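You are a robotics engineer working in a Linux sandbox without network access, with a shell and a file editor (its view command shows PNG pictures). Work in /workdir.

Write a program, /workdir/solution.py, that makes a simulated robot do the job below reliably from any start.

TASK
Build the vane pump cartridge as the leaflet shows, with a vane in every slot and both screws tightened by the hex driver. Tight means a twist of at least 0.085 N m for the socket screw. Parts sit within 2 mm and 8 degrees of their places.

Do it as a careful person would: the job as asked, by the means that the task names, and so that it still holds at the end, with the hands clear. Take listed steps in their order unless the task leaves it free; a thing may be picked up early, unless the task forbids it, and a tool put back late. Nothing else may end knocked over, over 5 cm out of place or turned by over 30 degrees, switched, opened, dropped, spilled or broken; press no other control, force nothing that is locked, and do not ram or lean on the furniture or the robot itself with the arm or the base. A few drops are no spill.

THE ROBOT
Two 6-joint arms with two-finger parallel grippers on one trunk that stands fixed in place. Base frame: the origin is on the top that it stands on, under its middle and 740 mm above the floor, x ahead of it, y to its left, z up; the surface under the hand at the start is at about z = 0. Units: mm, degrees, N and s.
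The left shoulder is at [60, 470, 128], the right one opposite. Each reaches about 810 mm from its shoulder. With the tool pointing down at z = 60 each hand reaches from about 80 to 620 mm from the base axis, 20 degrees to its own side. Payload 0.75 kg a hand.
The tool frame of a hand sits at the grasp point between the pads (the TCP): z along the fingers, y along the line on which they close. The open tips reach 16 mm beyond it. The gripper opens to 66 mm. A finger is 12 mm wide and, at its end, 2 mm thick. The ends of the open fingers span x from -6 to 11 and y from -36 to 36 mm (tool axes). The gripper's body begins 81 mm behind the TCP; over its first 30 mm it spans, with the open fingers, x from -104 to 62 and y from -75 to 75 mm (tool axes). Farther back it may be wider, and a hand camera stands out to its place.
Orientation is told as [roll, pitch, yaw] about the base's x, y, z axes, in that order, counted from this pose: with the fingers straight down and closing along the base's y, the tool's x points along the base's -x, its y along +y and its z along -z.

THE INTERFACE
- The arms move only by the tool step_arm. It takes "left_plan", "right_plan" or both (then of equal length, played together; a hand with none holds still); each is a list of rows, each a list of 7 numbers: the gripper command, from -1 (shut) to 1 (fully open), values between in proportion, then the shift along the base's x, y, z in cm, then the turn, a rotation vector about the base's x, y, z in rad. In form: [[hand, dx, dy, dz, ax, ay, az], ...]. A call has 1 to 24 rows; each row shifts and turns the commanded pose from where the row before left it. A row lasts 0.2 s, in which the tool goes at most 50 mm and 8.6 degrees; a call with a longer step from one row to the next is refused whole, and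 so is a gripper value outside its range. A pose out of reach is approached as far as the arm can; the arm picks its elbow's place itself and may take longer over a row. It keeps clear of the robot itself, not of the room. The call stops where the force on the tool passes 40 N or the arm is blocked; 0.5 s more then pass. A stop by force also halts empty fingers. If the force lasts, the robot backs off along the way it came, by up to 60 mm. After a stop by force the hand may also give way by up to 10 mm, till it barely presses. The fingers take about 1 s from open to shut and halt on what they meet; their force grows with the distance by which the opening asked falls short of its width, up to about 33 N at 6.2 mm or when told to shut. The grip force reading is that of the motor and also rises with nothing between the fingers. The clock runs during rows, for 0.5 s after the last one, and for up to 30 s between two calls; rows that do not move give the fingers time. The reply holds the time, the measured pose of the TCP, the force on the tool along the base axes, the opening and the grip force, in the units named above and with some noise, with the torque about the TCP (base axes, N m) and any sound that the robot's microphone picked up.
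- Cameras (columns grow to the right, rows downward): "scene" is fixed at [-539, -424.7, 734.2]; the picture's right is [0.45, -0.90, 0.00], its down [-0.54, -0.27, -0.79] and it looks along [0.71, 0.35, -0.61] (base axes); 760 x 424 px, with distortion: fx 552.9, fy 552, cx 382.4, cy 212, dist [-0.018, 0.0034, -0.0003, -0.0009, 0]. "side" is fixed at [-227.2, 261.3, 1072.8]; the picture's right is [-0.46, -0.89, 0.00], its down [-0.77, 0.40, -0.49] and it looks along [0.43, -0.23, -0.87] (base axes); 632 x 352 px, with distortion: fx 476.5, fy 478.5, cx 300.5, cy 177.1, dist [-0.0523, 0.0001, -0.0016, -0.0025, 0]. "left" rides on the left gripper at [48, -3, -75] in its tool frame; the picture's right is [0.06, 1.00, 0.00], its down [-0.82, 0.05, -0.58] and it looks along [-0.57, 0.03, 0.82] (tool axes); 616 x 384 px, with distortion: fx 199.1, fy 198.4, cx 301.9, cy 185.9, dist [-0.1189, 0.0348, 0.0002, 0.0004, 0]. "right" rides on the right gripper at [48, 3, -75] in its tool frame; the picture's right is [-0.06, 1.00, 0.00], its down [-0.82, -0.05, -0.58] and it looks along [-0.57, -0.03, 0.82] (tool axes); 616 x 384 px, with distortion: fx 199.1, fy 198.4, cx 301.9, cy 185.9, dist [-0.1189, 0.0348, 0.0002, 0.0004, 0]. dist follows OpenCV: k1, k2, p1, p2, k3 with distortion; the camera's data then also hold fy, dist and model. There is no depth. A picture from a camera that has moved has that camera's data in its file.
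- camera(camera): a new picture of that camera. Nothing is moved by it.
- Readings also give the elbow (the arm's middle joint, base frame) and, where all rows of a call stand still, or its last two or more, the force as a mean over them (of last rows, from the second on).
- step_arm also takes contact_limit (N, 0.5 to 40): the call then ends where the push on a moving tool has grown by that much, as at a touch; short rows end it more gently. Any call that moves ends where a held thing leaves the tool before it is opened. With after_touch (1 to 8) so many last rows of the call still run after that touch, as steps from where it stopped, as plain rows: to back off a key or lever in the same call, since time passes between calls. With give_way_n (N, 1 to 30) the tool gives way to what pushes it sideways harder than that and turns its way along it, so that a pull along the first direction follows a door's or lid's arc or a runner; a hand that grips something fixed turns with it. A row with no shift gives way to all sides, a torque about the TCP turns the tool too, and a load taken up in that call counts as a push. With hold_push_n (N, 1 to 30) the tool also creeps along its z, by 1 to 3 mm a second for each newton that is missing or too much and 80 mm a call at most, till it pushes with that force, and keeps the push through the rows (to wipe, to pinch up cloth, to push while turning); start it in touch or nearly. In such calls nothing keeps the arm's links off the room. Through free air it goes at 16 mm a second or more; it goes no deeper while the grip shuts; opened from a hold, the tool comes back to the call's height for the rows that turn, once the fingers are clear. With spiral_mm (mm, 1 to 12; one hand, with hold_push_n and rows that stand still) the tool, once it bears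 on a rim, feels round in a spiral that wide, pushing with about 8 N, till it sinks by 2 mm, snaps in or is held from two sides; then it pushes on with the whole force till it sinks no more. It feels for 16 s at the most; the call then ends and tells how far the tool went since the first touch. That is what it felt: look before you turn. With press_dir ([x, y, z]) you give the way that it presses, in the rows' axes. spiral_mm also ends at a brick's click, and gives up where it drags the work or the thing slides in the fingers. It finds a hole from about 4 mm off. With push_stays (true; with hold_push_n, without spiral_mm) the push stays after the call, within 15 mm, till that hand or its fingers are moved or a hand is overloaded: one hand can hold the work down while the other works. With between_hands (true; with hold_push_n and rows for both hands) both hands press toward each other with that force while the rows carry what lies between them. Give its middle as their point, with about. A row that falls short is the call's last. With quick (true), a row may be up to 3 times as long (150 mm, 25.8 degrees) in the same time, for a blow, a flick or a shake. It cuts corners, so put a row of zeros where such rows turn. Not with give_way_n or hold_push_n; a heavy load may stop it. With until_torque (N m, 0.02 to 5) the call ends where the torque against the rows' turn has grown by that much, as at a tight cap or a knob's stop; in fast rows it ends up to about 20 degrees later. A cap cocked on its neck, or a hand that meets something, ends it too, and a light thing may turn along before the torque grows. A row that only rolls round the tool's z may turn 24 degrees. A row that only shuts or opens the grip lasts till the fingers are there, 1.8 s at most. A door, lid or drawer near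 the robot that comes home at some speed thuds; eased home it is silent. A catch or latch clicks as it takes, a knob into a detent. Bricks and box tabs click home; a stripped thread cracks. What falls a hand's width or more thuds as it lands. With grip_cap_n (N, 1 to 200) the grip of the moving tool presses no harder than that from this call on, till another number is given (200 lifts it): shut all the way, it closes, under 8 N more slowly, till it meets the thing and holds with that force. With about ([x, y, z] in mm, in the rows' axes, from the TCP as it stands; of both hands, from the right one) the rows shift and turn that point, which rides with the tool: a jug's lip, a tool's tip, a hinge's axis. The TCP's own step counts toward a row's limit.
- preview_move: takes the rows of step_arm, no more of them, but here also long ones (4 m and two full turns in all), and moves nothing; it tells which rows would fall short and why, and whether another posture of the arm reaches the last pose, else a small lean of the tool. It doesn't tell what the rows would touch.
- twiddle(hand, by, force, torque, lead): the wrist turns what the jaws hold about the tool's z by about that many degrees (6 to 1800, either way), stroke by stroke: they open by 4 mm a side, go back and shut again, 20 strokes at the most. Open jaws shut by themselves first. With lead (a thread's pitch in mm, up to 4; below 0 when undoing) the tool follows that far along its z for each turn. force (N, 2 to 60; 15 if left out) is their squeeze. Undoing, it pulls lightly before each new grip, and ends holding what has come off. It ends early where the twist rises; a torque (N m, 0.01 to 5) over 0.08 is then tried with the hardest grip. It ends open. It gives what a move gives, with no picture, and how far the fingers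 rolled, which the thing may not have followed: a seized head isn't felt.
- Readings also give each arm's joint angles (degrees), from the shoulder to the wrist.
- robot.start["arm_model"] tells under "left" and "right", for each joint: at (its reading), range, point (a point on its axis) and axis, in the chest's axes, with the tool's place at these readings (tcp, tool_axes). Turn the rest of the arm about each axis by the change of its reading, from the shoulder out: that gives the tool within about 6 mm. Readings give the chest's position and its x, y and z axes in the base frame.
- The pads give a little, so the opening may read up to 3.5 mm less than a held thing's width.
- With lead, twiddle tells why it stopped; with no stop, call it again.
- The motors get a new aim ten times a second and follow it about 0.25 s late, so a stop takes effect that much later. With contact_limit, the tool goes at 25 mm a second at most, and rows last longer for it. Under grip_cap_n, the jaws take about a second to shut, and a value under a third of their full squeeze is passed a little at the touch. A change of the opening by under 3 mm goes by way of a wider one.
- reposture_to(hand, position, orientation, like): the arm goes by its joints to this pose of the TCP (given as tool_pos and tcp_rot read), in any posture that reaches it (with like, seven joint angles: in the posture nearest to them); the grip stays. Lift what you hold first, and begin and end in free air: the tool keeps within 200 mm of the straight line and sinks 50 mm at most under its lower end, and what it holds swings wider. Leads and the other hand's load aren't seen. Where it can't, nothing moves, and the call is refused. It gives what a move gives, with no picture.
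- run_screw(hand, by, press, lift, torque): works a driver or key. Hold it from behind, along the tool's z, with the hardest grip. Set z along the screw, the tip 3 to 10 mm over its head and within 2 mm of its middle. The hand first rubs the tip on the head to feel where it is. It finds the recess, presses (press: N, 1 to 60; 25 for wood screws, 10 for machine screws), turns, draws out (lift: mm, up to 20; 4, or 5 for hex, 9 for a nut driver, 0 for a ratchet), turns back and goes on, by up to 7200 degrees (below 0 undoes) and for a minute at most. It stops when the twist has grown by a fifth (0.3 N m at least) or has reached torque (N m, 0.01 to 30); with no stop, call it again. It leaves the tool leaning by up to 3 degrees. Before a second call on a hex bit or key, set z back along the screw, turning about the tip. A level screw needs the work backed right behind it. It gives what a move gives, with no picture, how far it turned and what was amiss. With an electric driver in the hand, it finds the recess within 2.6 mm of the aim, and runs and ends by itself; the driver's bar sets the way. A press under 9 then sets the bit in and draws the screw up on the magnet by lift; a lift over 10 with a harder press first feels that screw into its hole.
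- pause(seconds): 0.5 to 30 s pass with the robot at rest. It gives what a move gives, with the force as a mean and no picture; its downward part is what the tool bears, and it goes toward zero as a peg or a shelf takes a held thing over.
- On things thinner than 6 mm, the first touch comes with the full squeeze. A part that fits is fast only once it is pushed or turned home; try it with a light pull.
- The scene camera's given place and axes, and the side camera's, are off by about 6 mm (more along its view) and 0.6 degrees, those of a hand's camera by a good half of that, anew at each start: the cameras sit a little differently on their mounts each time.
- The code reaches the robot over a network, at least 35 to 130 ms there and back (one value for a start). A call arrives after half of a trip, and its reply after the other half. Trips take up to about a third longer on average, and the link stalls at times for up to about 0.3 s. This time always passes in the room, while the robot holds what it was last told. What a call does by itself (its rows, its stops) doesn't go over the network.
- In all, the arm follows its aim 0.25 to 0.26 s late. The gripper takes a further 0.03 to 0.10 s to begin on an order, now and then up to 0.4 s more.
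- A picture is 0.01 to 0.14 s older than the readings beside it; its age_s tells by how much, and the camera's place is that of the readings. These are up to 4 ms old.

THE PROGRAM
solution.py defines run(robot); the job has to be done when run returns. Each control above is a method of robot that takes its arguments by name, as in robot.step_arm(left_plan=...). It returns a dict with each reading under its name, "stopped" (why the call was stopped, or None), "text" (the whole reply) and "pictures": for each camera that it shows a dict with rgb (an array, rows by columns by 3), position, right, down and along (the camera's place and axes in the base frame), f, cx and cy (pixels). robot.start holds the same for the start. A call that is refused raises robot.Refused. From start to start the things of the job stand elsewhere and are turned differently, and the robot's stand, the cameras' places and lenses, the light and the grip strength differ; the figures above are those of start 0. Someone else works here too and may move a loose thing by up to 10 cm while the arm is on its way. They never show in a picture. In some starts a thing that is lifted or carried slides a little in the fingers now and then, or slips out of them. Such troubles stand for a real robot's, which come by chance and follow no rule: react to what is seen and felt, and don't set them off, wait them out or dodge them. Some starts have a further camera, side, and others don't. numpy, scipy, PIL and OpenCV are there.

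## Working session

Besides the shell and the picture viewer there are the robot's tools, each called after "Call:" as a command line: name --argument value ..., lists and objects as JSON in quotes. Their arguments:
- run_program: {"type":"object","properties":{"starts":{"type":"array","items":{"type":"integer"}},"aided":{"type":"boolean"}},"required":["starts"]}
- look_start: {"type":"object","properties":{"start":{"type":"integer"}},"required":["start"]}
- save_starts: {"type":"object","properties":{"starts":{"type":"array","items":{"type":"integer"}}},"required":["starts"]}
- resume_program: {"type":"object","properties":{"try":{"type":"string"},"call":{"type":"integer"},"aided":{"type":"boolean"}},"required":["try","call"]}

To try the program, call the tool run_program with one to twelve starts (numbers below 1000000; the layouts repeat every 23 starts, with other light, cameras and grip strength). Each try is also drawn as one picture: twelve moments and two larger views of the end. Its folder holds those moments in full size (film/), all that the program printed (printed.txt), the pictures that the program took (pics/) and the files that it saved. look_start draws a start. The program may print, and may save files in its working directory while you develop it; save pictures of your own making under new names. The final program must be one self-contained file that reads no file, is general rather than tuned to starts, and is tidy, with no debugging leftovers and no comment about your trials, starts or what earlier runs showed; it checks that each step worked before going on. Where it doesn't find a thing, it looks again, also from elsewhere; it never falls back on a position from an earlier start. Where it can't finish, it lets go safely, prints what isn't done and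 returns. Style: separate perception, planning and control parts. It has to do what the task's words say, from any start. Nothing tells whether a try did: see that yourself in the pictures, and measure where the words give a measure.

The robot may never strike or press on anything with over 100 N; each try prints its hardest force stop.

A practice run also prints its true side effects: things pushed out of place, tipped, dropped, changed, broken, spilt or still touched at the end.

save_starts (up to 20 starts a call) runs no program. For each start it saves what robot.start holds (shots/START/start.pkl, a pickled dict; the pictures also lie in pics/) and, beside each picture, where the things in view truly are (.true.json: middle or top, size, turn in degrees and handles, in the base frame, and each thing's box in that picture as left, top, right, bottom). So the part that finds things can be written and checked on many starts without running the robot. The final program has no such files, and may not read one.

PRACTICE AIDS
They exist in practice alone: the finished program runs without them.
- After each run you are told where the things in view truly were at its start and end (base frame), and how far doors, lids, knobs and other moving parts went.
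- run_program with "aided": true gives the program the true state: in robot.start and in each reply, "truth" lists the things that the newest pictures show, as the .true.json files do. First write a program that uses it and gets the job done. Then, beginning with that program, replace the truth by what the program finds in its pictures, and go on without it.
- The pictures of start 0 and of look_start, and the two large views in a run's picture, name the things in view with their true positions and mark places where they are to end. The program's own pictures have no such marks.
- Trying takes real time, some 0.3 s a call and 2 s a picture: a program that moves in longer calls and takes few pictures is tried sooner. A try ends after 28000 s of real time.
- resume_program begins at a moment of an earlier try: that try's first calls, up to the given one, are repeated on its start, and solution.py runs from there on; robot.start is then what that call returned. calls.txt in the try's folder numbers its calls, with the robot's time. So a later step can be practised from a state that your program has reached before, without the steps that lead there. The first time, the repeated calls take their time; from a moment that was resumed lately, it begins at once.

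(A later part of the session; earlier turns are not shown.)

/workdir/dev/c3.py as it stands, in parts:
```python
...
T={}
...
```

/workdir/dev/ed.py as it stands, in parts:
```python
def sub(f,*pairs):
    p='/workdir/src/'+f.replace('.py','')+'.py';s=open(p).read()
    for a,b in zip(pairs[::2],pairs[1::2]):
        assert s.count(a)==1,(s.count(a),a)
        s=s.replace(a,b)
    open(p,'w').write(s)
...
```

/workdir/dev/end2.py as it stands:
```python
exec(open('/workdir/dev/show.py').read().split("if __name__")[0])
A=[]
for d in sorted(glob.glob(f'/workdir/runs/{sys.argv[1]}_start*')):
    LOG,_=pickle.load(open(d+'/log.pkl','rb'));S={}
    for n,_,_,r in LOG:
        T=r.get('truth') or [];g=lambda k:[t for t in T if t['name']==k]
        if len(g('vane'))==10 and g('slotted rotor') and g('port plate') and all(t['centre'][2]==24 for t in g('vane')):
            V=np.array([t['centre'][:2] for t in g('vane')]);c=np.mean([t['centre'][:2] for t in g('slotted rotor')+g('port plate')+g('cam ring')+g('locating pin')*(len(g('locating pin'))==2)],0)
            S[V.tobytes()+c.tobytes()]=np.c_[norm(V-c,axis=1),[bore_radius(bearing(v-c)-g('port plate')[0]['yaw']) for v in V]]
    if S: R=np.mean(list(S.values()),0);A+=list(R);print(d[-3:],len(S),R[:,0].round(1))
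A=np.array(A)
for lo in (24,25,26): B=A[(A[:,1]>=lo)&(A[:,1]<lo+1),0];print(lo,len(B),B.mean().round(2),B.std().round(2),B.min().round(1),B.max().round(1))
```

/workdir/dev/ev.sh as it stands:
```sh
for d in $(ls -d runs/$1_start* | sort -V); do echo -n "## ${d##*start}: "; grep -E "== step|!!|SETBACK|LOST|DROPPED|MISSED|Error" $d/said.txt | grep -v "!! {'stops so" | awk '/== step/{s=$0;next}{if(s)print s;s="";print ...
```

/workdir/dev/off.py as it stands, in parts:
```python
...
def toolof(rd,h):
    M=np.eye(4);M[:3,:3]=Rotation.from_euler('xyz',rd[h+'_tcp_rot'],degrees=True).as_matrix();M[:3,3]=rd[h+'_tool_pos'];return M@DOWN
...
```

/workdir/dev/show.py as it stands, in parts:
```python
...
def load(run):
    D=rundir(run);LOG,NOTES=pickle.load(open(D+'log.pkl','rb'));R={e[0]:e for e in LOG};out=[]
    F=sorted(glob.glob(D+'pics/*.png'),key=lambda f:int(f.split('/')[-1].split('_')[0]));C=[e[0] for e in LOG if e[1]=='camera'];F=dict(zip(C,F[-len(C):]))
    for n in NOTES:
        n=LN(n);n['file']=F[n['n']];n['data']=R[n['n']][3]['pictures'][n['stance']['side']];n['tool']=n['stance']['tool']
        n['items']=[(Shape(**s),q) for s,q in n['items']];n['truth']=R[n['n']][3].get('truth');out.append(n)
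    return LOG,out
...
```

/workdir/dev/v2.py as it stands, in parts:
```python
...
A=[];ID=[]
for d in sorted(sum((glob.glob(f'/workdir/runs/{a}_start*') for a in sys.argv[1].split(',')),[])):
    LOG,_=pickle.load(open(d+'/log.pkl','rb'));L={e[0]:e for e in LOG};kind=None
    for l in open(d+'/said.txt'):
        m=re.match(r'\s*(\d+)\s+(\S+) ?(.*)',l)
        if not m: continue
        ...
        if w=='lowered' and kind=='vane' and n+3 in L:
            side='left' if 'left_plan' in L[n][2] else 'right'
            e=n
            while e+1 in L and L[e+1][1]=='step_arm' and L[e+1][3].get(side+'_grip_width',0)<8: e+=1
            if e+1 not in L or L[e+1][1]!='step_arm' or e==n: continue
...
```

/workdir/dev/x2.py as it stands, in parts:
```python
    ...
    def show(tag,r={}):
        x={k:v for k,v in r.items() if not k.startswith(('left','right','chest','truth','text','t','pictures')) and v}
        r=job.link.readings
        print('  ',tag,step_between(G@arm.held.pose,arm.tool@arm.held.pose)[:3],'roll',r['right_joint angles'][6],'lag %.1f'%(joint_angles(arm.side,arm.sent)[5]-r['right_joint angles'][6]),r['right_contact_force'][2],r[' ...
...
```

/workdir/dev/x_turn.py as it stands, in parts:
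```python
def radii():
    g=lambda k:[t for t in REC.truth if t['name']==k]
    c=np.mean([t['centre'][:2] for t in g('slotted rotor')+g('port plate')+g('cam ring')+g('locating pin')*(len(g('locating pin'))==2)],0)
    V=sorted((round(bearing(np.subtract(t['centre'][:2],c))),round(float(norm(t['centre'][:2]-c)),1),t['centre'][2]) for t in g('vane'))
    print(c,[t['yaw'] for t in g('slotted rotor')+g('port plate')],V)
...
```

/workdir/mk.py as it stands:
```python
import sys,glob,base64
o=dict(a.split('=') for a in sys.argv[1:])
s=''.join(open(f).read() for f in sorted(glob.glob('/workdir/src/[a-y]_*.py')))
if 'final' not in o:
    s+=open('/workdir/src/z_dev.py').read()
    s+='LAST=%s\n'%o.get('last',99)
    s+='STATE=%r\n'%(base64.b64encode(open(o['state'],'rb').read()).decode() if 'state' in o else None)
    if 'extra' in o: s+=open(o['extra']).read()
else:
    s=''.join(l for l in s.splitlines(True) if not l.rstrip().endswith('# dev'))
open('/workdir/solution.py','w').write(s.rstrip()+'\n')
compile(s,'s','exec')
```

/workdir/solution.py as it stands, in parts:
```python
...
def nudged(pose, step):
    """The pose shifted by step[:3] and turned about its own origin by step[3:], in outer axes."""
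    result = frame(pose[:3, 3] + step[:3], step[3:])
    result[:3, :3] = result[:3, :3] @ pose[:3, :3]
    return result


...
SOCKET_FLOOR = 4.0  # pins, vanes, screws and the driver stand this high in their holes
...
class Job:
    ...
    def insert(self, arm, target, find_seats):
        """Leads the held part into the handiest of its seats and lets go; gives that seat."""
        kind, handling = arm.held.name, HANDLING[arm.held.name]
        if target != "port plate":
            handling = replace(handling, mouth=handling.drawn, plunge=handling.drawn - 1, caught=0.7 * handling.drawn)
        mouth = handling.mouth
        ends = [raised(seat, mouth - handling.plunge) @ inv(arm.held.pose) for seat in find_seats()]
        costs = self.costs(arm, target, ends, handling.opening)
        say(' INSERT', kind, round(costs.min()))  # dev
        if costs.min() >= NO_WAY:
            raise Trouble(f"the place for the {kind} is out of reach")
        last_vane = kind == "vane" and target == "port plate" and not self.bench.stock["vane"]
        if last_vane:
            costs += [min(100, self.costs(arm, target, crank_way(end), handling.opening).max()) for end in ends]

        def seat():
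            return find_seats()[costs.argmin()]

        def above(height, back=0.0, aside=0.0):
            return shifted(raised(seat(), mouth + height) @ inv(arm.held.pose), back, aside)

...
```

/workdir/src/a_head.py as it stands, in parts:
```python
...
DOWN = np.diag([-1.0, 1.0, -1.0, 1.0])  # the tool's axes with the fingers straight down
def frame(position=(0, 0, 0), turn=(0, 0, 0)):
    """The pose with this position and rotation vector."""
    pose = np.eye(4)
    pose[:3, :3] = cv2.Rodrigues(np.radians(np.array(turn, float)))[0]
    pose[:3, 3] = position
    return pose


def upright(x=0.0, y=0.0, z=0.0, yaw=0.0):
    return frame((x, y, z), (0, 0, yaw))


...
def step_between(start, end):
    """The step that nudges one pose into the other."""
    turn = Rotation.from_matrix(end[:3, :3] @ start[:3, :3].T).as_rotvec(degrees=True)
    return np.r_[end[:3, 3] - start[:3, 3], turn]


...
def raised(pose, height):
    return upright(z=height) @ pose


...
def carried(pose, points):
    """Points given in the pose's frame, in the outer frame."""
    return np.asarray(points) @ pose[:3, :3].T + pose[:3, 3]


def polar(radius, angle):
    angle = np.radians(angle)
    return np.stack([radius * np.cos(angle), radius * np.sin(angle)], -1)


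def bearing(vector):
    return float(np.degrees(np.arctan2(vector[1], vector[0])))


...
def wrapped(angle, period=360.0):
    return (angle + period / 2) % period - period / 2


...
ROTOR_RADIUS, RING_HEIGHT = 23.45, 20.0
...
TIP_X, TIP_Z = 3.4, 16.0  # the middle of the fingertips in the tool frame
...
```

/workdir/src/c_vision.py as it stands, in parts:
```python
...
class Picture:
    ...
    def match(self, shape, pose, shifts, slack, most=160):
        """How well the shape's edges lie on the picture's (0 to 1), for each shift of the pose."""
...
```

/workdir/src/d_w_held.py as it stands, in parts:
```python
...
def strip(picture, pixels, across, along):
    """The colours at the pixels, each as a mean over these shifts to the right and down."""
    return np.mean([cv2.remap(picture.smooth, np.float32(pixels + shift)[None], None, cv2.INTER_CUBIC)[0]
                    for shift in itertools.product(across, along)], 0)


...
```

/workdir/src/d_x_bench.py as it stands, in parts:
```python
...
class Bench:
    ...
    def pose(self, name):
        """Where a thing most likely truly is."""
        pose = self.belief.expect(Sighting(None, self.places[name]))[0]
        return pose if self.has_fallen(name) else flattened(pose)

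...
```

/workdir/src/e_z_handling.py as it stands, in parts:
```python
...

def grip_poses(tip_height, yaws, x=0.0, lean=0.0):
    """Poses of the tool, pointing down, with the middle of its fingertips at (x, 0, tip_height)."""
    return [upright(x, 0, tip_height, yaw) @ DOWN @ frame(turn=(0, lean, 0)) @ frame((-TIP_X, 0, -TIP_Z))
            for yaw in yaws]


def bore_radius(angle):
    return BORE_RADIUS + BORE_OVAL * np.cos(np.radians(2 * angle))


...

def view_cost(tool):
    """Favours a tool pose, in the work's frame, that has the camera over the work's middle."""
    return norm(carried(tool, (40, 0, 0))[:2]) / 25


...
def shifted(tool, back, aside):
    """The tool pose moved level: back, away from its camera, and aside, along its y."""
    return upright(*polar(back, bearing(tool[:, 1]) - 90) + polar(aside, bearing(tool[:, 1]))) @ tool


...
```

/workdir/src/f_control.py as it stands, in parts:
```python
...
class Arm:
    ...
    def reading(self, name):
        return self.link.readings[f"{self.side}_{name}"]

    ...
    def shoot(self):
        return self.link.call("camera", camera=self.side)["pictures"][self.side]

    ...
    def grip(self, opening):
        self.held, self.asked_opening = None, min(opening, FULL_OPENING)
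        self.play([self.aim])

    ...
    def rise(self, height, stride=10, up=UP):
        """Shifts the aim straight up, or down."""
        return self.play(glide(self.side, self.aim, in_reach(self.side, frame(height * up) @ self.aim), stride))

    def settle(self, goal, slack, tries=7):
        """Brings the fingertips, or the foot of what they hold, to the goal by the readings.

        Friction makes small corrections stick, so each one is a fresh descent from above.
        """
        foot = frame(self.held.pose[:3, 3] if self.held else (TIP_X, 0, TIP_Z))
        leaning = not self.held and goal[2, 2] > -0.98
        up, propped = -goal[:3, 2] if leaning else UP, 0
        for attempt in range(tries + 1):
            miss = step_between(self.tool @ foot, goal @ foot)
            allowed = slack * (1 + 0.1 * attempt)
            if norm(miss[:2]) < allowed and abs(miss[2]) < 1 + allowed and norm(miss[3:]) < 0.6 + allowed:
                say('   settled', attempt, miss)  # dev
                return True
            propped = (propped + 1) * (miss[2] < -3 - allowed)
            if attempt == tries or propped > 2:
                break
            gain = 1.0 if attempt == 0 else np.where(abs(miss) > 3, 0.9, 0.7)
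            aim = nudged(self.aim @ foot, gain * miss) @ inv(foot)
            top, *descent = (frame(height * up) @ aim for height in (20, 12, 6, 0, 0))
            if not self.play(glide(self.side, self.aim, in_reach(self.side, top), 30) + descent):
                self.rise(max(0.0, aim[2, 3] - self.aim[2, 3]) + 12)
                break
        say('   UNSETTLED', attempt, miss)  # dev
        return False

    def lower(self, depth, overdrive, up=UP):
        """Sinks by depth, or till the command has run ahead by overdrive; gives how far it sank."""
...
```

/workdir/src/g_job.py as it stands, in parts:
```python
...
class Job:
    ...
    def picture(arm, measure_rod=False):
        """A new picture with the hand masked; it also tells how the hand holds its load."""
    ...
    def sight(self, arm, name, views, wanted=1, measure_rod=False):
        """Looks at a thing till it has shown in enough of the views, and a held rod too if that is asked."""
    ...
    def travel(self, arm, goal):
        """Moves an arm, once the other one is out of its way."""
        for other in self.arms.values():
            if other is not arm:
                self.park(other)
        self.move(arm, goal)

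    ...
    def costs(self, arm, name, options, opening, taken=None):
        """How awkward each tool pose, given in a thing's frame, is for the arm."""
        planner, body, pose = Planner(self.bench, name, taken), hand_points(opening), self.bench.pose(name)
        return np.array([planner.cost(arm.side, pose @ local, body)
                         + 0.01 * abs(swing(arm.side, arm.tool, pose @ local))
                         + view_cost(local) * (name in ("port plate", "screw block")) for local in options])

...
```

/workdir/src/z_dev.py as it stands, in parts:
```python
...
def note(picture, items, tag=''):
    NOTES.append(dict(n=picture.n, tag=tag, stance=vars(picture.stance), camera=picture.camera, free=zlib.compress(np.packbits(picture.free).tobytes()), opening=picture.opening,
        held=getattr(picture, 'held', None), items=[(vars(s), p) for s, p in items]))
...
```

Call:
run_program --starts '[115,116,119,120,121,125]' --aided true

```text
start 115: the program ran to its end; ended at 749 s after 452 calls; force stops 0; side effects: none; picture: runs/051_start115/film.png
truly, at the start (base frame, mm): port plate middle [130.0, 37.0, 16.0], turned -100.0 degrees; cam ring middle [246.0, -66.0, 10.0], turned -98.0 degrees; slotted rotor middle [79.0, 187.0, 10.0], turned -2.0 degrees; top plate middle [181.0, 172.0, 12.0], turned -164.0 degrees; vane middle [86.0, -96.0, 14.0], turned -35.0 degrees; vane middle [67.0, -124.0, 14.0], turned -35.0 degrees; vane middle [47.0, -151.0, 14.0], turned -35.0 degrees; vane middle [27.0, -179.0, 14.0], turned -35.0 degrees; vane middle [8.0, -207.0, 14.0], turned -35.0 degrees; vane middle [120.0, -120.0, 14.0], turned -35.0 degrees; vane middle [101.0, -148.0, 14.0], turned -35.0 degrees; vane middle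 [81.0, -176.0, 14.0], turned -35.0 degrees; vane middle [62.0, -203.0, 14.0], turned -35.0 degrees; vane middle [42.0, -231.0, 14.0], turned -35.0 degrees; locating pin middle [213.0, -179.0, 24.0], turned -87.0 degrees; locating pin middle [215.0, -217.0, 24.0], turned -87.0 degrees
truly, at the end (base frame, mm): port plate middle [152.0, 20.0, 16.0], turned -131.0 degrees; cam ring middle [152.0, 20.0, 24.0], turned 49.0 degrees; slotted rotor middle [152.0, 20.0, 24.0], turned 83.0 degrees; top plate middle [181.0, 172.0, 12.0], turned -164.0 degrees; vane middle [135.0, 28.0, 24.0], turned 152.0 degrees; vane middle [138.0, 5.0, 24.0], turned -137.0 degrees; vane middle [165.0, 34.0, 24.0], turned 43.0 degrees; vane middle [143.0, 36.0, 24.0], turned -60.0 degrees; vane middle [133.0, 16.0, 24.0], turned -172.0 degrees; vane middle [149.0, 0.0, 24.0], turned 79.0 degrees; vane middle [161.0, 3.0, 24.0], turned -64.0 degrees; vane middle [169.0, 12.0, 24.0], turned 152.0 degrees; vane middle [171.0, 23.0, 24.0], turned 8.0 degrees; vane middle [154.0, 39.0, 24.0], turned 79.0 degrees; locating pin middle [150.0, 54.0, 24.0], turned -51.0 degrees; locating pin middle [155.0, -14.0, 24.0], turned 108.0 degrees
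done 452 748.3
real 751 cpu 78

start 116: the program ran to its end; ended at 698 s after 435 calls; force stops 0; side effects: none; picture: runs/051_start116/film.png
truly, at the start (base frame, mm): port plate middle [176.0, 24.0, 16.0], turned -167.0 degrees; cam ring middle [224.0, -116.0, 10.0], turned 35.0 degrees; slotted rotor middle [250.0, -302.0, 10.0], turned -20.0 degrees; top plate middle [-3.0, -184.0, 12.0], turned 131.0 degrees; vane middle [162.0, 167.0, 14.0], turned 150.0 degrees; vane middle [179.0, 197.0, 14.0], turned 150.0 degrees; vane middle [196.0, 226.0, 14.0], turned 150.0 degrees; vane middle [213.0, 256.0, 14.0], turned 150.0 degrees; vane middle [230.0, 285.0, 14.0], turned 150.0 degrees; vane middle [126.0, 188.0, 14.0], turned 150.0 degrees; vane middle [143.0, 218.0, 14.0], turned 150.0 degrees; vane middle [160.0, 247.0, 14.0], turned 150.0 degrees; vane middle [177.0, 277.0, 14.0], turned 150.0 degrees; vane middle [194.0, 306.0, 14.0], turned 150.0 degrees; locating pin middle [28.0, 150.0, 24.0], turned 93.0 degrees; locating pin middle [26.0, 188.0, 24.0], turned 93.0 degrees
truly, at the end (base frame, mm): port plate middle [177.0, 23.0, 16.0], turned -167.0 degrees; cam ring middle [177.0, 23.0, 24.0], turned 14.0 degrees; slotted rotor middle [177.0, 23.0, 24.0], turned 46.0 degrees; top plate middle [-3.0, -184.0, 12.0], turned 131.0 degrees; vane middle [196.0, 27.0, 24.0], turned -174.0 degrees; vane middle [190.0, 37.0, 24.0], turned -138.0 degrees; vane middle [168.0, 40.0, 24.0], turned -65.0 degrees; vane middle [157.0, 20.0, 24.0], turned 6.0 degrees; vane middle [174.0, 5.0, 24.0], turned 83.0 degrees; vane middle [185.0, 7.0, 24.0], turned 115.0 degrees; vane middle [194.0, 15.0, 24.0], turned -30.0 degrees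; vane middle [179.0, 41.0, 24.0], turned -101.0 degrees; vane middle [160.0, 32.0, 24.0], turned -29.0 degrees; vane middle [164.0, 10.0, 24.0], turned -137.0 degrees; locating pin middle [159.0, -6.0, 24.0], turned 32.0 degrees; locating pin middle [195.0, 52.0, 24.0], turned -125.0 degrees
done 435 697.5
real 683 cpu 71

start 119: the program ran to its end; ended at 821 s after 534 calls; force stops 0; side effects: none; picture: runs/051_start119/film.png
truly, at the start (base frame, mm): port plate middle [116.0, 28.0, 16.0], turned -19.0 degrees; cam ring middle [270.0, 189.0, 10.0], turned -176.0 degrees; slotted rotor middle [120.0, 275.0, 10.0], turned -79.0 degrees; top plate middle [-5.0, 235.0, 12.0], turned -87.0 degrees; vane middle [5.0, -159.0, 14.0], turned 23.0 degrees; vane middle [18.0, -191.0, 14.0], turned 23.0 degrees; vane middle [31.0, -222.0, 14.0], turned 23.0 degrees; vane middle [44.0, -253.0, 14.0], turned 23.0 degrees; vane middle [57.0, -285.0, 14.0], turned 23.0 degrees; vane middle [43.0, -143.0, 14.0], turned 23.0 degrees; vane middle [56.0, -175.0, 14.0], turned 23.0 degrees; vane middle [70.0, -206.0, 14.0], turned 23.0 degrees; vane middle [83.0, -237.0, 14.0], turned 23.0 degrees; vane middle [96.0, -269.0, 14.0], turned 23.0 degrees; locating pin middle [187.0, -86.0, 24.0], turned -83.0 degrees; locating pin middle [192.0, -123.0, 24.0], turned -83.0 degrees
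truly, at the end (base frame, mm): port plate middle [145.0, 20.0, 16.0], turned 50.0 degrees; cam ring middle [145.0, 20.0, 24.0], turned -130.0 degrees; slotted rotor middle [145.0, 20.0, 24.0], turned 9.0 degrees; top plate middle [-5.0, 235.0, 12.0], turned -87.0 degrees; vane middle [154.0, 3.0, 24.0], turned 114.0 degrees; vane middle [162.0, 12.0, 24.0], turned 150.0 degrees; vane middle [164.0, 23.0, 24.0], turned -174.0 degrees; vane middle [159.0, 34.0, 24.0], turned 42.0 degrees; vane middle [129.0, 28.0, 24.0], turned 150.0 degrees; vane middle [142.0, 0.0, 24.0], turned -102.0 degrees; vane middle [148.0, 39.0, 24.0], turned 78.0 degrees; vane middle [136.0, 36.0, 24.0], turned 117.0 degrees; vane middle [131.0, 6.0, 24.0], turned -138.0 degrees; vane middle [126.0, 17.0, 24.0], turned 6.0 degrees; locating pin middle [142.0, 54.0, 24.0], turned -23.0 degrees; locating pin middle [148.0, -14.0, 24.0], turned 113.0 degrees
done 534 821.3
real 789 cpu 77

start 120: the program ran to its end; ended at 709 s after 452 calls; force stops 0; side effects: none; picture: runs/051_start120/film.png
truly, at the start (base frame, mm): port plate middle [210.0, -118.0, 16.0], turned -84.0 degrees; cam ring middle [12.0, 118.0, 10.0], turned -31.0 degrees; slotted rotor middle [202.0, -2.0, 10.0], turned -125.0 degrees; top plate middle [207.0, 102.0, 12.0], turned 72.0 degrees; vane middle [39.0, -153.0, 14.0], turned 4.0 degrees; vane middle [42.0, -187.0, 14.0], turned 4.0 degrees; vane middle [44.0, -221.0, 14.0], turned 4.0 degrees; vane middle [47.0, -254.0, 14.0], turned 4.0 degrees; vane middle [49.0, -288.0, 14.0], turned 4.0 degrees; vane middle [81.0, -150.0, 14.0], turned 4.0 degrees; vane middle [84.0, -184.0, 14.0], turned 4.0 degrees; vane middle [86.0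, -217.0, 14.0], turned 4.0 degrees; vane middle [89.0, -251.0, 14.0], turned 4.0 degrees; vane middle [91.0, -285.0, 14.0], turned 4.0 degrees; locating pin middle [260.0, -227.0, 24.0], turned -109.0 degrees; locating pin middle [248.0, -262.0, 24.0], turned -109.0 degrees
truly, at the end (base frame, mm): port plate middle [142.0, -63.0, 16.0], turned -131.0 degrees; cam ring middle [142.0, -63.0, 24.0], turned 49.0 degrees; slotted rotor middle [142.0, -63.0, 24.0], turned -57.0 degrees; top plate middle [258.0, 138.0, 12.0], turned 76.0 degrees; vane middle [154.0, -48.0, 24.0], turned 48.0 degrees; vane middle [143.0, -43.0, 24.0], turned 84.0 degrees; vane middle [132.0, -47.0, 24.0], turned 120.0 degrees; vane middle [125.0, -56.0, 24.0], turned 156.0 degrees; vane middle [160.0, -69.0, 24.0], turned 156.0 degrees; vane middle [124.0, -68.0, 24.0], turned -168.0 degrees; vane middle [130.0, -78.0, 24.0], turned -132.0 degrees; vane middle [141.0, -83.0, 24.0], turned -96.0 degrees; vane middle [152.0, -78.0, 24.0], turned 123.0 degrees; vane middle [161.0, -58.0, 24.0], turned -168.0 degrees; locating pin middle [144.0, -97.0, 24.0], turned 110.0 degrees; locating pin middle [140.0, -29.0, 24.0], turned -94.0 degrees
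done 452 708.4
real 730 cpu 77

start 121: the program ran to its end; ended at 707 s after 459 calls; force stops 0; side effects: none; picture: runs/051_start121/film.png
truly, at the start (base frame, mm): port plate middle [215.0, -20.0, 16.0], turned -52.0 degrees; cam ring middle [35.0, 131.0, 10.0], turned 38.0 degrees; slotted rotor middle [179.0, 178.0, 10.0], turned -90.0 degrees; top plate middle [153.0, 327.0, 12.0], turned -25.0 degrees; vane middle [55.0, -150.0, 14.0], turned 11.0 degrees; vane middle [61.0, -184.0, 14.0], turned 11.0 degrees; vane middle [68.0, -217.0, 14.0], turned 11.0 degrees; vane middle [74.0, -250.0, 14.0], turned 11.0 degrees; vane middle [81.0, -284.0, 14.0], turned 11.0 degrees; vane middle [96.0, -142.0, 14.0], turned 11.0 degrees; vane middle [102.0, -175.0, 14.0], turned 11.0 degrees; vane middle [109.0, -209.0, 14.0], turned 11.0 degrees; vane middle [116.0, -242.0, 14.0], turned 11.0 degrees; vane middle [122.0, -275.0, 14.0], turned 11.0 degrees; locating pin middle [188.0, -174.0, 24.0], turned -64.0 degrees; locating pin middle [205.0, -208.0, 24.0], turned -64.0 degrees
truly, at the end (base frame, mm): port plate middle [216.0, -20.0, 16.0], turned -139.0 degrees; cam ring middle [216.0, -19.0, 24.0], turned 41.0 degrees; slotted rotor middle [216.0, -20.0, 24.0], turned 75.0 degrees; top plate middle [153.0, 327.0, 12.0], turned -25.0 degrees; vane middle [200.0, -33.0, 24.0], turned -145.0 degrees; vane middle [210.0, -39.0, 24.0], turned 71.0 degrees; vane middle [222.0, -37.0, 24.0], turned 108.0 degrees; vane middle [231.0, -30.0, 24.0], turned 144.0 degrees; vane middle [200.0, -10.0, 24.0], turned 144.0 degrees; vane middle [235.0, -19.0, 24.0], turned 0.0 degrees; vane middle [231.0, -8.0, 24.0], turned 36.0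 degrees; vane middle [221.0, -2.0, 24.0], turned 72.0 degrees; vane middle [209.0, -2.0, 24.0], turned 111.0 degrees; vane middle [196.0, -21.0, 24.0], turned 180.0 degrees; locating pin middle [218.0, 14.0, 24.0], turned -56.0 degrees; locating pin middle [214.0, -54.0, 24.0], turned 42.0 degrees
done 459 707.1
real 683 cpu 75

start 125: the program ran to its end; ended at 830 s after 516 calls; force stops 0; side effects: none; picture: runs/051_start125/film.png
truly, at the start (base frame, mm): port plate middle [115.0, 34.0, 16.0], turned 6.0 degrees; cam ring middle [108.0, 177.0, 10.0], turned -120.0 degrees; slotted rotor middle [54.0, 319.0, 10.0], turned -17.0 degrees; top plate middle [248.0, 144.0, 12.0], turned 164.0 degrees; vane middle [52.0, -127.0, 14.0], turned 24.0 degrees; vane middle [66.0, -158.0, 14.0], turned 24.0 degrees; vane middle [80.0, -189.0, 14.0], turned 24.0 degrees; vane middle [93.0, -220.0, 14.0], turned 24.0 degrees; vane middle [107.0, -251.0, 14.0], turned 24.0 degrees; vane middle [90.0, -110.0, 14.0], turned 24.0 degrees; vane middle [104.0, -141.0, 14.0], turned 24.0 degrees; vane middle [118.0, -172.0, 14.0], turned 24.0 degrees; vane middle [132.0, -203.0, 14.0], turned 24.0 degrees; vane middle [146.0, -234.0, 14.0], turned 24.0 degrees; locating pin middle [226.0, -68.0, 24.0], turned -86.0 degrees; locating pin middle [229.0, -105.0, 24.0], turned -86.0 degrees
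truly, at the end (base frame, mm): port plate middle [144.0, 24.0, 16.0], turned 50.0 degrees; cam ring middle [144.0, 24.0, 24.0], turned -130.0 degrees; slotted rotor middle [144.0, 24.0, 24.0], turned 84.0 degrees; top plate middle [248.0, 144.0, 12.0], turned 164.0 degrees; vane middle [127.0, 32.0, 24.0], turned 153.0 degrees; vane middle [153.0, 8.0, 24.0], turned -63.0 degrees; vane middle [161.0, 17.0, 24.0], turned 153.0 degrees; vane middle [157.0, 39.0, 24.0], turned 45.0 degrees; vane middle [142.0, 5.0, 24.0], turned 81.0 degrees; vane middle [126.0, 20.0, 24.0], turned -171.0 degrees; vane middle [163.0, 28.0, 24.0], turned -171.0 degrees; vane middle [146.0, 44.0, 24.0], turned 81.0 degrees; vane middle [135.0, 40.0, 24.0], turned 122.0 degrees; vane middle [131.0, 10.0, 24.0], turned 45.0 degrees; locating pin middle [142.0, 58.0, 24.0], turned -23.0 degrees; locating pin middle [147.0, -10.0, 24.0], turned 104.0 degrees
done 516 830.0
real 809 cpu 81
```

```bash
cd /workdir && python3 dev/end2.py 051; bash dev/ev.sh 051; grep -h CRANK runs/051*/said.txt; cat > dev/v4.py <<'E'
exec(open('/workdir/dev/show.py').read().split("if __name__")[0])
for d in sorted(glob.glob(f'/workdir/runs/{sys.argv[1]}_start*')):
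    LOG,_=pickle.load(open(d+'/log.pkl','rb'));L={e[0]:e for e in LOG}
    n=int([l for l in open(d+'/said.txt') if 'CRANKED' in l][0].split()[0])
    for k in (n-1,n,len(LOG)):
        g=lambda name:[t for t in L[k][3]['truth'] if t['name']==name]
        c=np.mean([t['centre'][:2] for t in g('slotted rotor')+g('port plate')+g('cam ring')+g('locating pin')*(len(g('locating pin'))==2)],0)
        print(d[-3:],k,' '.join('%d:%.1f'%x for x in sorted(((bearing(t['centre'][:2]-c)-g('port plate')[0]['yaw']+18)%360-18,norm(t['centre'][:2]-c)) for t in g('vane'))))
E
python3 dev/v4.py 051
```

```text
115 1 [19.  20.7 19.  18.5 19.6 20.3 19.1 18.6 19.  19.1]
116 1 [19.4 19.1 19.2 20.2 18.2 17.9 18.8 18.1 19.2 18.4]
119 1 [19.2 18.8 19.2 19.8 17.9 20.2 19.2 18.4 19.8 19.2]
120 1 [19.2 20.  18.9 18.4 19.  18.7 19.2 20.  18.  19.6]
121 1 [20.7 20.1 18.2 18.1 18.8 19.  19.1 18.5 19.1 20. ]
125 1 [19.  18.3 18.2 19.7 19.1 18.6 19.2 20.1 18.5 19.2]
24 24 18.55 0.43 17.9 19.2
25 13 19.32 0.45 18.6 20.0
26 23 19.54 0.64 18.4 20.7
## 115: 
## 116: 
## 119: 
## 120: 
## 121: 
## 125: 
 447   CRANKED [ 0.89 -0.11 -0.93 -0.35  0.08 -0.37] [3.2, 10.2, -4.2] 1.9
 429   CRANKED [-1.56  0.15 -0.41 -0.23  0.4  -0.05] [-3.0, 13.8, -0.7] 1.9
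 528   CRANKED [ 0.98  0.45 -0.79  0.67 -0.07 -0.66] [1.7, 16.7, -3.4] 1.8
 447   CRANKED [ 0.    0.54  0.93  0.64  0.28 -0.1 ] [-1.9, -7.9, 1.7] 2.0
 454   CRANKED [ 0.65  0.22 -0.75 -0.26  0.42 -0.34] [6.6, 17.4, -2.8] 1.8
 509   CRANKED [ 1.18 -0.02  0.1  -0.12  0.14 -0.5 ] [3.9, 21.2, -2.1] 1.9
115 446 1:19.3 37:18.0 72:18.8 108:18.2 143:19.2 180:18.3 215:20.1 250:18.5 287:17.6 327:17.9
115 447 -2:20.7 31:20.3 68:19.1 105:18.6 140:19.0 178:19.0 215:19.1 250:18.5 286:19.0 322:19.6
115 452 -2:20.7 31:20.3 68:19.1 105:18.6 140:19.0 178:19.0 215:19.1 250:18.5 286:19.0 322:19.6
116 428 -1:19.4 34:19.1 70:18.1 109:18.9 146:20.2 181:19.6 218:19.2 253:18.0 286:18.4 323:19.7
116 429 -4:20.2 32:18.4 68:19.2 102:18.8 141:18.8 178:19.4 214:19.1 250:18.1 284:19.2 319:19.2
116 435 -4:20.2 32:18.4 67:18.2 103:17.9 141:18.8 178:19.4 214:19.1 250:18.1 284:19.2 319:19.2
119 527 0:18.4 36:19.0 72:18.9 107:18.4 142:18.4 179:18.4 214:20.1 252:18.9 286:17.5 325:18.7
119 528 -5:19.8 31:19.2 65:18.8 103:17.9 138:19.2 175:19.8 211:20.2 247:19.2 284:18.8 318:19.2
119 534 -5:19.8 31:19.2 69:18.4 103:17.9 138:19.2 175:19.8 211:20.2 247:19.2 284:18.8 318:19.2
120 446 2:19.2 38:20.0 73:18.9 109:19.3 145:19.6 180:18.4 218:20.0 253:18.9 291:18.0 327:17.7
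120 447 2:19.2 38:20.0 74:18.0 112:19.0 145:19.6 182:19.2 218:20.0 253:18.9 288:18.4 326:18.7
120 452 2:19.2 38:20.0 74:18.0 112:19.0 145:19.6 182:19.2 218:20.0 253:18.9 288:18.4 326:18.7
121 453 0:18.6 37:19.6 72:17.6 109:18.5 144:19.1 181:19.0 216:19.2 254:18.6 289:19.6 325:19.1
121 454 -3:20.1 31:20.1 68:18.2 104:18.1 141:19.0 177:19.1 213:18.5 250:19.1 287:18.8 322:20.0
121 459 -1:20.7 31:20.1 68:18.2 104:18.1 141:19.0 177:19.1 213:18.5 250:19.1 287:18.8 322:20.0
125 508 0:18.2 34:18.9 70:18.3 105:18.9 142:18.7 177:19.4 213:19.3 250:17.6 286:18.3 324:19.4
125 509 0:19.7 34:20.1 69:18.5 105:19.0 142:18.6 176:19.2 213:19.1 248:18.3 284:18.6 322:19.2
125 516 0:19.7 34:20.1 69:18.5 105:19.0 142:18.6 176:19.2 213:19.1 248:18.3 287:18.2 322:19.2
```

```bash
cd /workdir && cp -r src dev/src_051 && cp dev/src_044/*.py src/ && cat > dev/v5.py <<'E'
exec(open('/workdir/dev/show.py').read().split("if __name__")[0])
import re
A=[];ID=[]
for d in sorted(sum((glob.glob(f'/workdir/runs/{a}_start*') for a in sys.argv[1].split(',')),[])):
    LOG,_=pickle.load(open(d+'/log.pkl','rb'));L={e[0]:e for e in LOG};kind=None
    for l in open(d+'/said.txt'):
        m=re.match(r'\s*(\d+)\s+(\S+) ?(.*)',l)
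        if not m: continue
        n,w,rest=int(m[1]),m[2],m[3]
        if w=='INSERT': kind=rest.split()[0]
        if w in('settled','UNSETTLED'): h=n;miss=np.array(rest.split('[')[1].strip(' ]').split(),float)
        if w=='lowered' and kind=='vane' and n+3 in L:
            side='left' if 'left_plan' in L[n][2] else 'right'
            if L[n+1][3].get(side+'_grip_width',0)<8: continue
            g=lambda k,name:[t for t in L[k][3]['truth'] if t['name']==name]
            try:
                c=np.mean([t['centre'][:2] for nm in('slotted rotor','port plate','cam ring') for t in g(n,nm)]+[np.mean([t['centre'][:2] for t in g(n,'locating pin')],0)]*2*(len(g(n,'locating pin'))==2),0);T=toolof(L[n][3],side)
                v0=max(g(h,'vane'),key=lambda t:t['centre'][2]);assert v0['centre'][2]>40
                V=[min(g(k,'vane'),key=lambda t:norm(np.subtract(t['centre'],v0['centre'])[:2])) for k in(h,n,n+1)]
                assert all(norm(np.subtract(t['centre'],v0['centre'])[:2])<5 for t in V)
                u=np.subtract(v0['centre'][:2],c);u/=norm(u);br=bore_radius(bearing(u)-g(n,'port plate')[0]['yaw'])
            except Exception as e: continue
            foot=lambda k:carried(toolof(L[k][3],side),(3.4,0,28))[:2]@u
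            if br>25.4: A.append([br,np.sign(T[:2,0]@u)]+[norm(t['centre'][:2]-c) for t in V]+[-miss[:2]@u,foot(n)-foot(h)-miss[:2]@u]);ID.append((d[-12:],n))
A=np.array(A);print('br sign hover low rel e_hover e_low')
for s in(-1,1):
    B=A[A[:,1]==s];print(s,len(B),B.mean(0),B.std(0))
    for j in(3,4): p=np.polyfit(B[:,6],B[:,j],1);print('  fit',j,p,(B[:,j]-np.polyval(p,B[:,6])).std())
for lo,hi in((-9,-.6),(-.6,-.2),(-.2,.2),(.2,.6),(.6,1),(1,9)):
    B=A[(A[:,6]>=lo)&(A[:,6]<hi)]
    if len(B): print(lo,hi,len(B),B[:,3:5].mean(0),B[:,3:5].std(0),np.sort(B[:,4])[-4:])
E
python3 dev/v5.py 042,043,044; python3 dev/v5.py 045
```

```text
br sign hover low rel e_hover e_low
-1 127 [26.31 -1.   18.83 18.86 18.86 -0.   -0.01] [0.5  0.   0.63 0.85 0.79 0.32 0.59]
  fit 3 [ 0.98 18.86] 0.6225256203690192
  fit 4 [ 0.61 18.86] 0.6982559458481561
1 83 [26.33  1.   18.4  18.66 18.81 -0.02  0.15] [0.49 0.   0.61 0.67 0.71 0.3  0.47]
  fit 3 [ 0.88 18.52] 0.5262296108599789
  fit 4 [ 0.57 18.72] 0.6535137162765877
-9 -0.6 23 [18.01 18.39] [0.4  0.62] [19.03 19.28 19.89 19.91]
-0.6 -0.2 36 [18.27 18.52] [0.54 0.79] [19.87 19.98 20.09 21.21]
-0.2 0.2 70 [18.66 18.75] [0.66 0.65] [20.08 20.22 20.52 20.66]
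0.2 0.6 52 [19.16 19.06] [0.61 0.65] [20.02 20.24 20.62 20.65]
0.6 1 16 [19.53 19.37] [0.58 0.73] [20.37 20.48 20.53 20.66]
1 9 13 [19.77 19.5 ] [0.75 0.75] [20.   20.49 20.63 20.72]
br sign hover low rel e_hover e_low
-1 46 [26.31 -1.   18.85 18.02 18.41  0.03 -0.92] [0.49 0.   0.52 0.55 0.62 0.28 0.4 ]
  fit 3 [ 0.52 18.49] 0.5145505561662236
  fit 4 [ 0.27 18.66] 0.6094357355447741
1 26 [26.32  1.   18.63 17.99 18.67  0.04 -0.63] [0.5  0.   0.55 0.4  0.91 0.35 0.46]
  fit 3 [ 0.38 18.23] 0.3615064249914809
  fit 4 [-0.19 18.55] 0.9013420209979713
-9 -0.6 49 [17.88 18.46] [0.41 0.72] [19.94 20.16 20.18 20.52]
-0.6 -0.2 18 [18.16 18.53] [0.57 0.86] [19.27 19.83 19.98 20.23]
-0.2 0.2 4 [18.59 18.87] [0.54 0.51] [18.36 18.38 19.24 19.5 ]
0.6 1 1 [18.71 18.71] [0. 0.] [18.71]
```

```bash
cd /workdir && python3 - <<'E'
s='''def radii(tag=''):
    g=lambda k:[t for t in REC.truth if t['name']==k]
    try:
        c=np.mean([t['centre'][:2] for t in g('slotted rotor')+g('port plate')+g('cam ring')+g('locating pin')*(len(g('locating pin'))==2)],0)
        print(tag,c,int(wrapped(g('slotted rotor')[0]['yaw']-g('port plate')[0]['yaw'],36)),' '.join('%d:%.1f'%x for x in sorted((round((bearing(t['centre'][:2]-c)-g('port plate')[0]['yaw'])/36)%10,norm(t['centre'][:2]-c)) for t in g('vane')) if x[0]%5 in(0,1,4)))
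    except Exception: print(tag,'?')
def EXTRA(job):
    arm=min(job.arms.values(), key=lambda arm: norm((arm.tool - job.bench.pose("port plate"))[:3, 3]))
    arm.shoot(); radii()
    for a,op in ((0,54),(0,54),(30,50),(30,50)):
        options=[job.bench.rotor @ upright(z=RING_HEIGHT, yaw=a) @ g for g in grip_poses(0,(90,270))]
        local=options[job.costs(arm,"port plate",options,42).argmin()]
        arm.asked_opening=op
        job.travel(arm, job.goal(arm,"port plate",raised(local,44)))
        job.sight(arm,"port plate",[raised(local,25)])
        goal=job.goal(arm,"port plate",raised(local,6));arm.settle(goal,0.5)
        arm.lower(12,4);z=step_between(goal,arm.tool)[:3].round(1)
        arm.grip(43); radii('%d %s %.1f %.1f'%(a,z,step_between(goal,arm.tool)[2],arm.opening))
        note(job.picture(arm),[],'pinch')
        arm.rise(40)
    arm.shoot(); radii()
'''
open('dev/x_pinch.py','w').write(s)
E
python3 mk.py last=17 state=runs/047_start116/state17.bin extra=dev/x_pinch.py
```

```text
(no output)
```

Call:
resume_program --try "047_start116" --call 490 --aided true

```text
start 116: the program ran to its end; ended at 767 s after 44 calls; force stops 0; side effects: none; picture: runs/052_start116/film.png
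truly, at the start (base frame, mm): port plate middle [176.0, 24.0, 16.0], turned -167.0 degrees; cam ring middle [224.0, -116.0, 10.0], turned 35.0 degrees; slotted rotor middle [250.0, -302.0, 10.0], turned -20.0 degrees; top plate middle [-3.0, -184.0, 12.0], turned 131.0 degrees; vane middle [162.0, 167.0, 14.0], turned 150.0 degrees; vane middle [179.0, 197.0, 14.0], turned 150.0 degrees; vane middle [196.0, 226.0, 14.0], turned 150.0 degrees; vane middle [213.0, 256.0, 14.0], turned 150.0 degrees; vane middle [230.0, 285.0, 14.0], turned 150.0 degrees; vane middle [126.0, 188.0, 14.0], turned 150.0 degrees; vane middle [143.0, 218.0, 14.0], turned 150.0 degrees; vane middle [160.0, 247.0, 14.0], turned 150.0 degrees; vane middle [177.0, 277.0, 14.0], turned 150.0 degrees; vane middle [194.0, 306.0, 14.0], turned 150.0 degrees; locating pin middle [28.0, 150.0, 24.0], turned 93.0 degrees; locating pin middle [26.0, 188.0, 24.0], turned 93.0 degrees
truly, at the end (base frame, mm): port plate middle [177.0, 21.0, 16.0], turned -166.0 degrees; cam ring middle [177.0, 20.0, 24.0], turned 14.0 degrees; slotted rotor middle [177.0, 21.0, 24.0], turned -55.0 degrees; top plate middle [-3.0, -184.0, 12.0], turned 131.0 degrees; vane middle [176.0, 1.0, 24.0], turned 89.0 degrees; vane middle [188.0, 5.0, 24.0], turned 125.0 degrees; vane middle [197.0, 27.0, 24.0], turned -163.0 degrees; vane middle [177.0, 39.0, 24.0], turned -92.0 degrees; vane middle [160.0, 27.0, 24.0], turned 160.0 degrees; vane middle [156.0, 15.0, 24.0], turned 17.0 degrees; vane middle [164.0, 4.0, 24.0], turned -128.0 degrees; vane middle [188.0, 35.0, 24.0], turned -127.0 degrees; vane middle [166.0, 36.0, 24.0], turned 125.0 degrees; locating pin middle [159.0, -9.0, 24.0], turned 34.0 degrees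; locating pin middle [194.0, 49.0, 24.0], turned -134.0 degrees; socket screw middle [24.0, 226.0, 25.0], turned 93.0 degrees
done 490 715.0
 [176.8  20.6] 3 0:21.5 1:20.2 4:18.1 5:21.2 6:19.0 9:18.0
0 [-0.4 -0.3 -4.2] -4.4 43.4 [176.8  20.6] 3 0:21.5 1:20.2 4:18.1 5:21.2 6:19.0 9:18.0
0 [ 0.4 -0.3 -4.6] -4.5 43.1 [176.8  20.6] 3 0:21.5 1:21.0 4:18.1 5:21.2 6:19.0 9:18.0
30 [-0.  -0.6 -4.4] -4.7 43.4 [176.8  20.4] 3 0:21.5 1:20.8 4:18.0 5:21.3 6:18.4 9:18.0
30 [-0.2 -0.9 -4.4] -4.4 43.4 [176.8  20.4] 3 0:21.5 1:20.8 4:18.0 5:21.3 6:18.4 9:18.0
 [176.8  20.4] 3 0:21.5 1:20.8 5:21.3 6:18.4 9:18.0
real 48 cpu 1
```

```bash
cd /workdir && python3 - <<'E'
s=open('dev/x_pinch.py').read().split('def EXTRA')[0]+'''def EXTRA(job):
    arm=min(job.arms.values(), key=lambda arm: norm((arm.tool - job.bench.pose("port plate"))[:3, 3]))
    arm.shoot(); radii(); arm.grip(0)
    for k,tilt in ((0,12),(5,12),(1,12),(6,12)):
        def opts(): return [job.bench.rotor @ upright(z=RING_HEIGHT, yaw=36*k) @ upright(21,yaw=y) @ DOWN @ frame(turn=(s*tilt,0,0)) @ frame((-TIP_X,-2*s,-TIP_Z)) for y in (0,180) for s in (1,-1)]
        j=job.costs(arm,"port plate",opts(),0).argmin();local=opts()[j]
        job.travel(arm, job.goal(arm,"port plate",raised(local,44)))
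        job.sight(arm,"port plate",[raised(local,25)]);local=opts()[j]
        goal=job.goal(arm,"port plate",raised(local,6));arm.settle(goal,0.5)
        arm.lower(12,3);z=step_between(goal,arm.tool)[:3].round(1)
        way=(goal@inv(raised(local,6))@job.bench.rotor)[:3,:2]@polar(-1,36*k)
        arm.rise(9,1.5,way)
        radii('%d %s %.1f %.1f'%(k,z,step_between(goal,arm.tool)[:3]@way,arm.reading('contact_force')[2]))
        note(job.picture(arm),[],'drag')
        arm.rise(40)
    arm.shoot(); radii()
'''
open('dev/x_drag.py','w').write(s)
E
python3 mk.py last=17 state=runs/047_start116/state17.bin extra=dev/x_drag.py
```

```text
(no output)
```

Call:
resume_program --try "047_start116" --call 490 --aided true

```text
start 116: the program ran to its end; ended at 783 s after 49 calls; force stops 0; side effects: none; picture: runs/053_start116/film.png
truly, at the start (base frame, mm): port plate middle [176.0, 24.0, 16.0], turned -167.0 degrees; cam ring middle [224.0, -116.0, 10.0], turned 35.0 degrees; slotted rotor middle [250.0, -302.0, 10.0], turned -20.0 degrees; top plate middle [-3.0, -184.0, 12.0], turned 131.0 degrees; vane middle [162.0, 167.0, 14.0], turned 150.0 degrees; vane middle [179.0, 197.0, 14.0], turned 150.0 degrees; vane middle [196.0, 226.0, 14.0], turned 150.0 degrees; vane middle [213.0, 256.0, 14.0], turned 150.0 degrees; vane middle [230.0, 285.0, 14.0], turned 150.0 degrees; vane middle [126.0, 188.0, 14.0], turned 150.0 degrees; vane middle [143.0, 218.0, 14.0], turned 150.0 degrees; vane middle [160.0, 247.0, 14.0], turned 150.0 degrees; vane middle [177.0, 277.0, 14.0], turned 150.0 degrees; vane middle [194.0, 306.0, 14.0], turned 150.0 degrees; locating pin middle [28.0, 150.0, 24.0], turned 93.0 degrees; locating pin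 middle [26.0, 188.0, 24.0], turned 93.0 degrees
truly, at the end (base frame, mm): port plate middle [177.0, 21.0, 16.0], turned -166.0 degrees; cam ring middle [177.0, 20.0, 24.0], turned 14.0 degrees; slotted rotor middle [177.0, 20.0, 24.0], turned -58.0 degrees; top plate middle [-3.0, -184.0, 12.0], turned 131.0 degrees; vane middle [187.0, 4.0, 24.0], turned 123.0 degrees; vane middle [197.0, 25.0, 24.0], turned -164.0 degrees; vane middle [178.0, 39.0, 24.0], turned -92.0 degrees; vane middle [194.0, 14.0, 24.0], turned 159.0 degrees; vane middle [189.0, 35.0, 24.0], turned -129.0 degrees; vane middle [167.0, 36.0, 24.0], turned 124.0 degrees; locating pin middle [159.0, -9.0, 24.0], turned 35.0 degrees; locating pin middle [194.0, 50.0, 24.0], turned -130.0 degrees; socket screw middle [24.0, 226.0, 25.0], turned 93.0 degrees; socket screw middle [22.0, 264.0, 25.0], turned 93.0 degrees; vane block middle [177.0, 240.0, 5.0], turned 60.0 degrees; screw block middle [24.0, 235.0, 17.0], turned 93.0 degrees
done 490 715.0
 [176.8  20.6] 3 0:21.5 1:20.2 4:18.1 5:21.2 6:19.0 9:18.0
0 [ 0.3 -0.5 -5.4] 0.1 6.2 [176.8  20.4] 4 0:21.8 1:20.2 4:18.0 5:21.3 6:19.2 9:18.7
5 [ 0.3 -0.5 -5.7] 0.5 9.2 [176.8  20.4] 3 0:18.6 4:18.0 5:21.0 6:19.2
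1 [ 0.2 -0.3 -4.5] 4.9 -1.8 [176.8  20.6] 3 0:18.7 1:18.2 4:18.1 5:19.9 6:19.0 9:18.0
6 [-0.4 -0.3 -5.6] 3.0 5.4 [176.8  20.4] 0 0:18.6 4:18.4 5:21.0 6:19.0
 [176.8  20.4] 0 0:18.6 4:18.4 5:20.7 6:19.0
real 60 cpu 2
```

```bash
cd /workdir && python3 - <<'E'
s=open('dev/x_drag.py').read()
s=s.replace("((0,12),(5,12),(1,12),(6,12))","((5,12),(0,12),(1,12))")
s=s.replace('''        radii('%d %s %.1f %.1f'%(k,z,step_between(goal,arm.tool)[:3]@way,arm.reading('contact_force')[2]))
        note(job.picture(arm),[],'drag')
''','''        tr=[]
        for _ in range(8):
            arm.rise(1,0.4);d=step_between(goal,arm.tool)[:3];tr.append('%.1f/%.1f'%(d@way,d[2]-z[2]))
        radii('%d %s %s'%(k,z,' '.join(tr)))
''')
open('dev/x_drag2.py','w').write(s)
E
python3 mk.py last=17 state=runs/047_start116/state17.bin extra=dev/x_drag2.py
```

```text
(no output)
```

Call:
resume_program --try "047_start116" --call 490 --aided true

```text
start 116: the program ran to its end; ended at 796 s after 58 calls; force stops 0; side effects: none; picture: runs/054_start116/film.png
truly, at the start (base frame, mm): port plate middle [176.0, 24.0, 16.0], turned -167.0 degrees; cam ring middle [224.0, -116.0, 10.0], turned 35.0 degrees; slotted rotor middle [250.0, -302.0, 10.0], turned -20.0 degrees; top plate middle [-3.0, -184.0, 12.0], turned 131.0 degrees; vane middle [162.0, 167.0, 14.0], turned 150.0 degrees; vane middle [179.0, 197.0, 14.0], turned 150.0 degrees; vane middle [196.0, 226.0, 14.0], turned 150.0 degrees; vane middle [213.0, 256.0, 14.0], turned 150.0 degrees; vane middle [230.0, 285.0, 14.0], turned 150.0 degrees; vane middle [126.0, 188.0, 14.0], turned 150.0 degrees; vane middle [143.0, 218.0, 14.0], turned 150.0 degrees; vane middle [160.0, 247.0, 14.0],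 turned 150.0 degrees; vane middle [177.0, 277.0, 14.0], turned 150.0 degrees; vane middle [194.0, 306.0, 14.0], turned 150.0 degrees; locating pin middle [28.0, 150.0, 24.0], turned 93.0 degrees; locating pin middle [26.0, 188.0, 24.0], turned 93.0 degrees
truly, at the end (base frame, mm): port plate middle [177.0, 21.0, 16.0], turned -166.0 degrees; cam ring middle [177.0, 20.0, 24.0], turned 14.0 degrees; slotted rotor middle [177.0, 21.0, 24.0], turned -56.0 degrees; top plate middle [-3.0, -184.0, 12.0], turned 131.0 degrees; vane middle [176.0, 1.0, 24.0], turned 89.0 degrees; vane middle [188.0, 5.0, 24.0], turned 124.0 degrees; vane middle [197.0, 27.0, 24.0], turned -163.0 degrees; vane middle [177.0, 39.0, 24.0], turned -91.0 degrees; vane middle [159.0, 27.0, 24.0], turned 160.0 degrees; vane middle [156.0, 15.0, 24.0], turned 17.0 degrees; vane middle [166.0, 6.0, 24.0], turned -128.0 degrees; vane middle [194.0, 15.0, 24.0], turned 161.0 degrees; vane middle [188.0, 36.0, 24.0], turned -127.0 degrees; vane middle [166.0, 36.0, 24.0], turned 124.0 degrees; locating pin middle [159.0, -9.0, 24.0], turned 35.0 degrees; locating pin middle [194.0, 49.0, 24.0], turned -129.0 degrees
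done 490 715.0
 [176.8  20.6] 3 0:21.5 1:20.2 4:18.1 5:21.2 6:19.0 9:18.0
5 [ 0.3 -1.5 -4.7] 0.3/-0.1 3.7/-0.6 4.6/-0.2 6.9/0.2 7.2/1.3 7.4/3.4 7.3/4.2 7.3/4.6 [176.6  20.4] 3 0:21.3 1:19.9 4:18.2 5:21.4 6:19.3 9:18.8
0 [-0.   0.2 -3.7] 2.2/0.1 8.6/0.7 8.8/1.0 9.5/3.1 9.5/4.8 9.4/5.2 9.6/5.7 9.6/6.2 [176.8  20.4] 2 0:21.5 1:20.0 5:21.3 9:19.0
1 [-0.4 -0.5 -4.6] 8.1/-0.2 8.7/-0.3 9.8/-0.1 9.9/1.6 9.7/2.8 8.9/4.7 8.4/5.3 8.4/5.8 [176.8  20.4] 2 0:21.5 1:18.0 4:18.0 5:21.3 6:19.2 9:19.0
 [176.8  20.4] 2 0:21.5 1:18.0 4:18.0 5:21.3 6:19.2 9:19.0
real 69 cpu 1
```

```bash
cd /workdir && diff -r src dev/src_044 && python3 - <<'E'
exec(open('dev/ed.py').read())
sub('e_z_handling','''def view_cost(tool):''','''def offered(kind, seat):
    """The pose in which a part is offered to its seat.

    Where the bore is wide a vane leans outward, so that it lands at the slot's inner end.
    """
    outward = bearing(seat[:, 3])
    leans = kind == "vane" and seat[2, 3] > SOCKET_FLOOR and bore_radius(outward) > 25.2
    return nudged(seat, np.r_[0, 0, 0, polar(VANE_LEAN * leans, outward + 90), 0])


def view_cost(tool):''','''

def grip_poses(''','''VANE_LEAN = 6.0


def grip_poses(''')
sub('g_job','''raised(seat, mouth - handling.plunge) @ inv(arm.held.pose) for seat in find_seats()]''','''raised(offered(kind, seat), mouth - handling.plunge) @ inv(arm.held.pose) for seat in find_seats()]''',
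'''shifted(raised(seat(), mouth + height) @''','''shifted(raised(offered(kind, seat()), mouth + height) @''')
E
sed -n 5,12p src/e_z_handling.py; python3 mk.py last=17; python3 dev/lint.py | tail -3; tail -2 solution.py
```

```text
ALL_ROUND = range(0, 360, 30)
LEAN = 15.0  # a leaning hand reaches things that stand close to its shoulder
VANE_LEAN = 6.0


def grip_poses(tip_height, yaws, x=0.0, lean=0.0):
    """Poses of the tool, pointing down, with the middle of its fingertips at (x, 0, tip_height)."""
    return [upright(x, 0, tip_height, yaw) @ DOWN @ frame(turn=(0, lean, 0)) @ frame((-TIP_X, 0, -TIP_Z))
unused globals []
2246 lines
LAST=17
STATE=None
```

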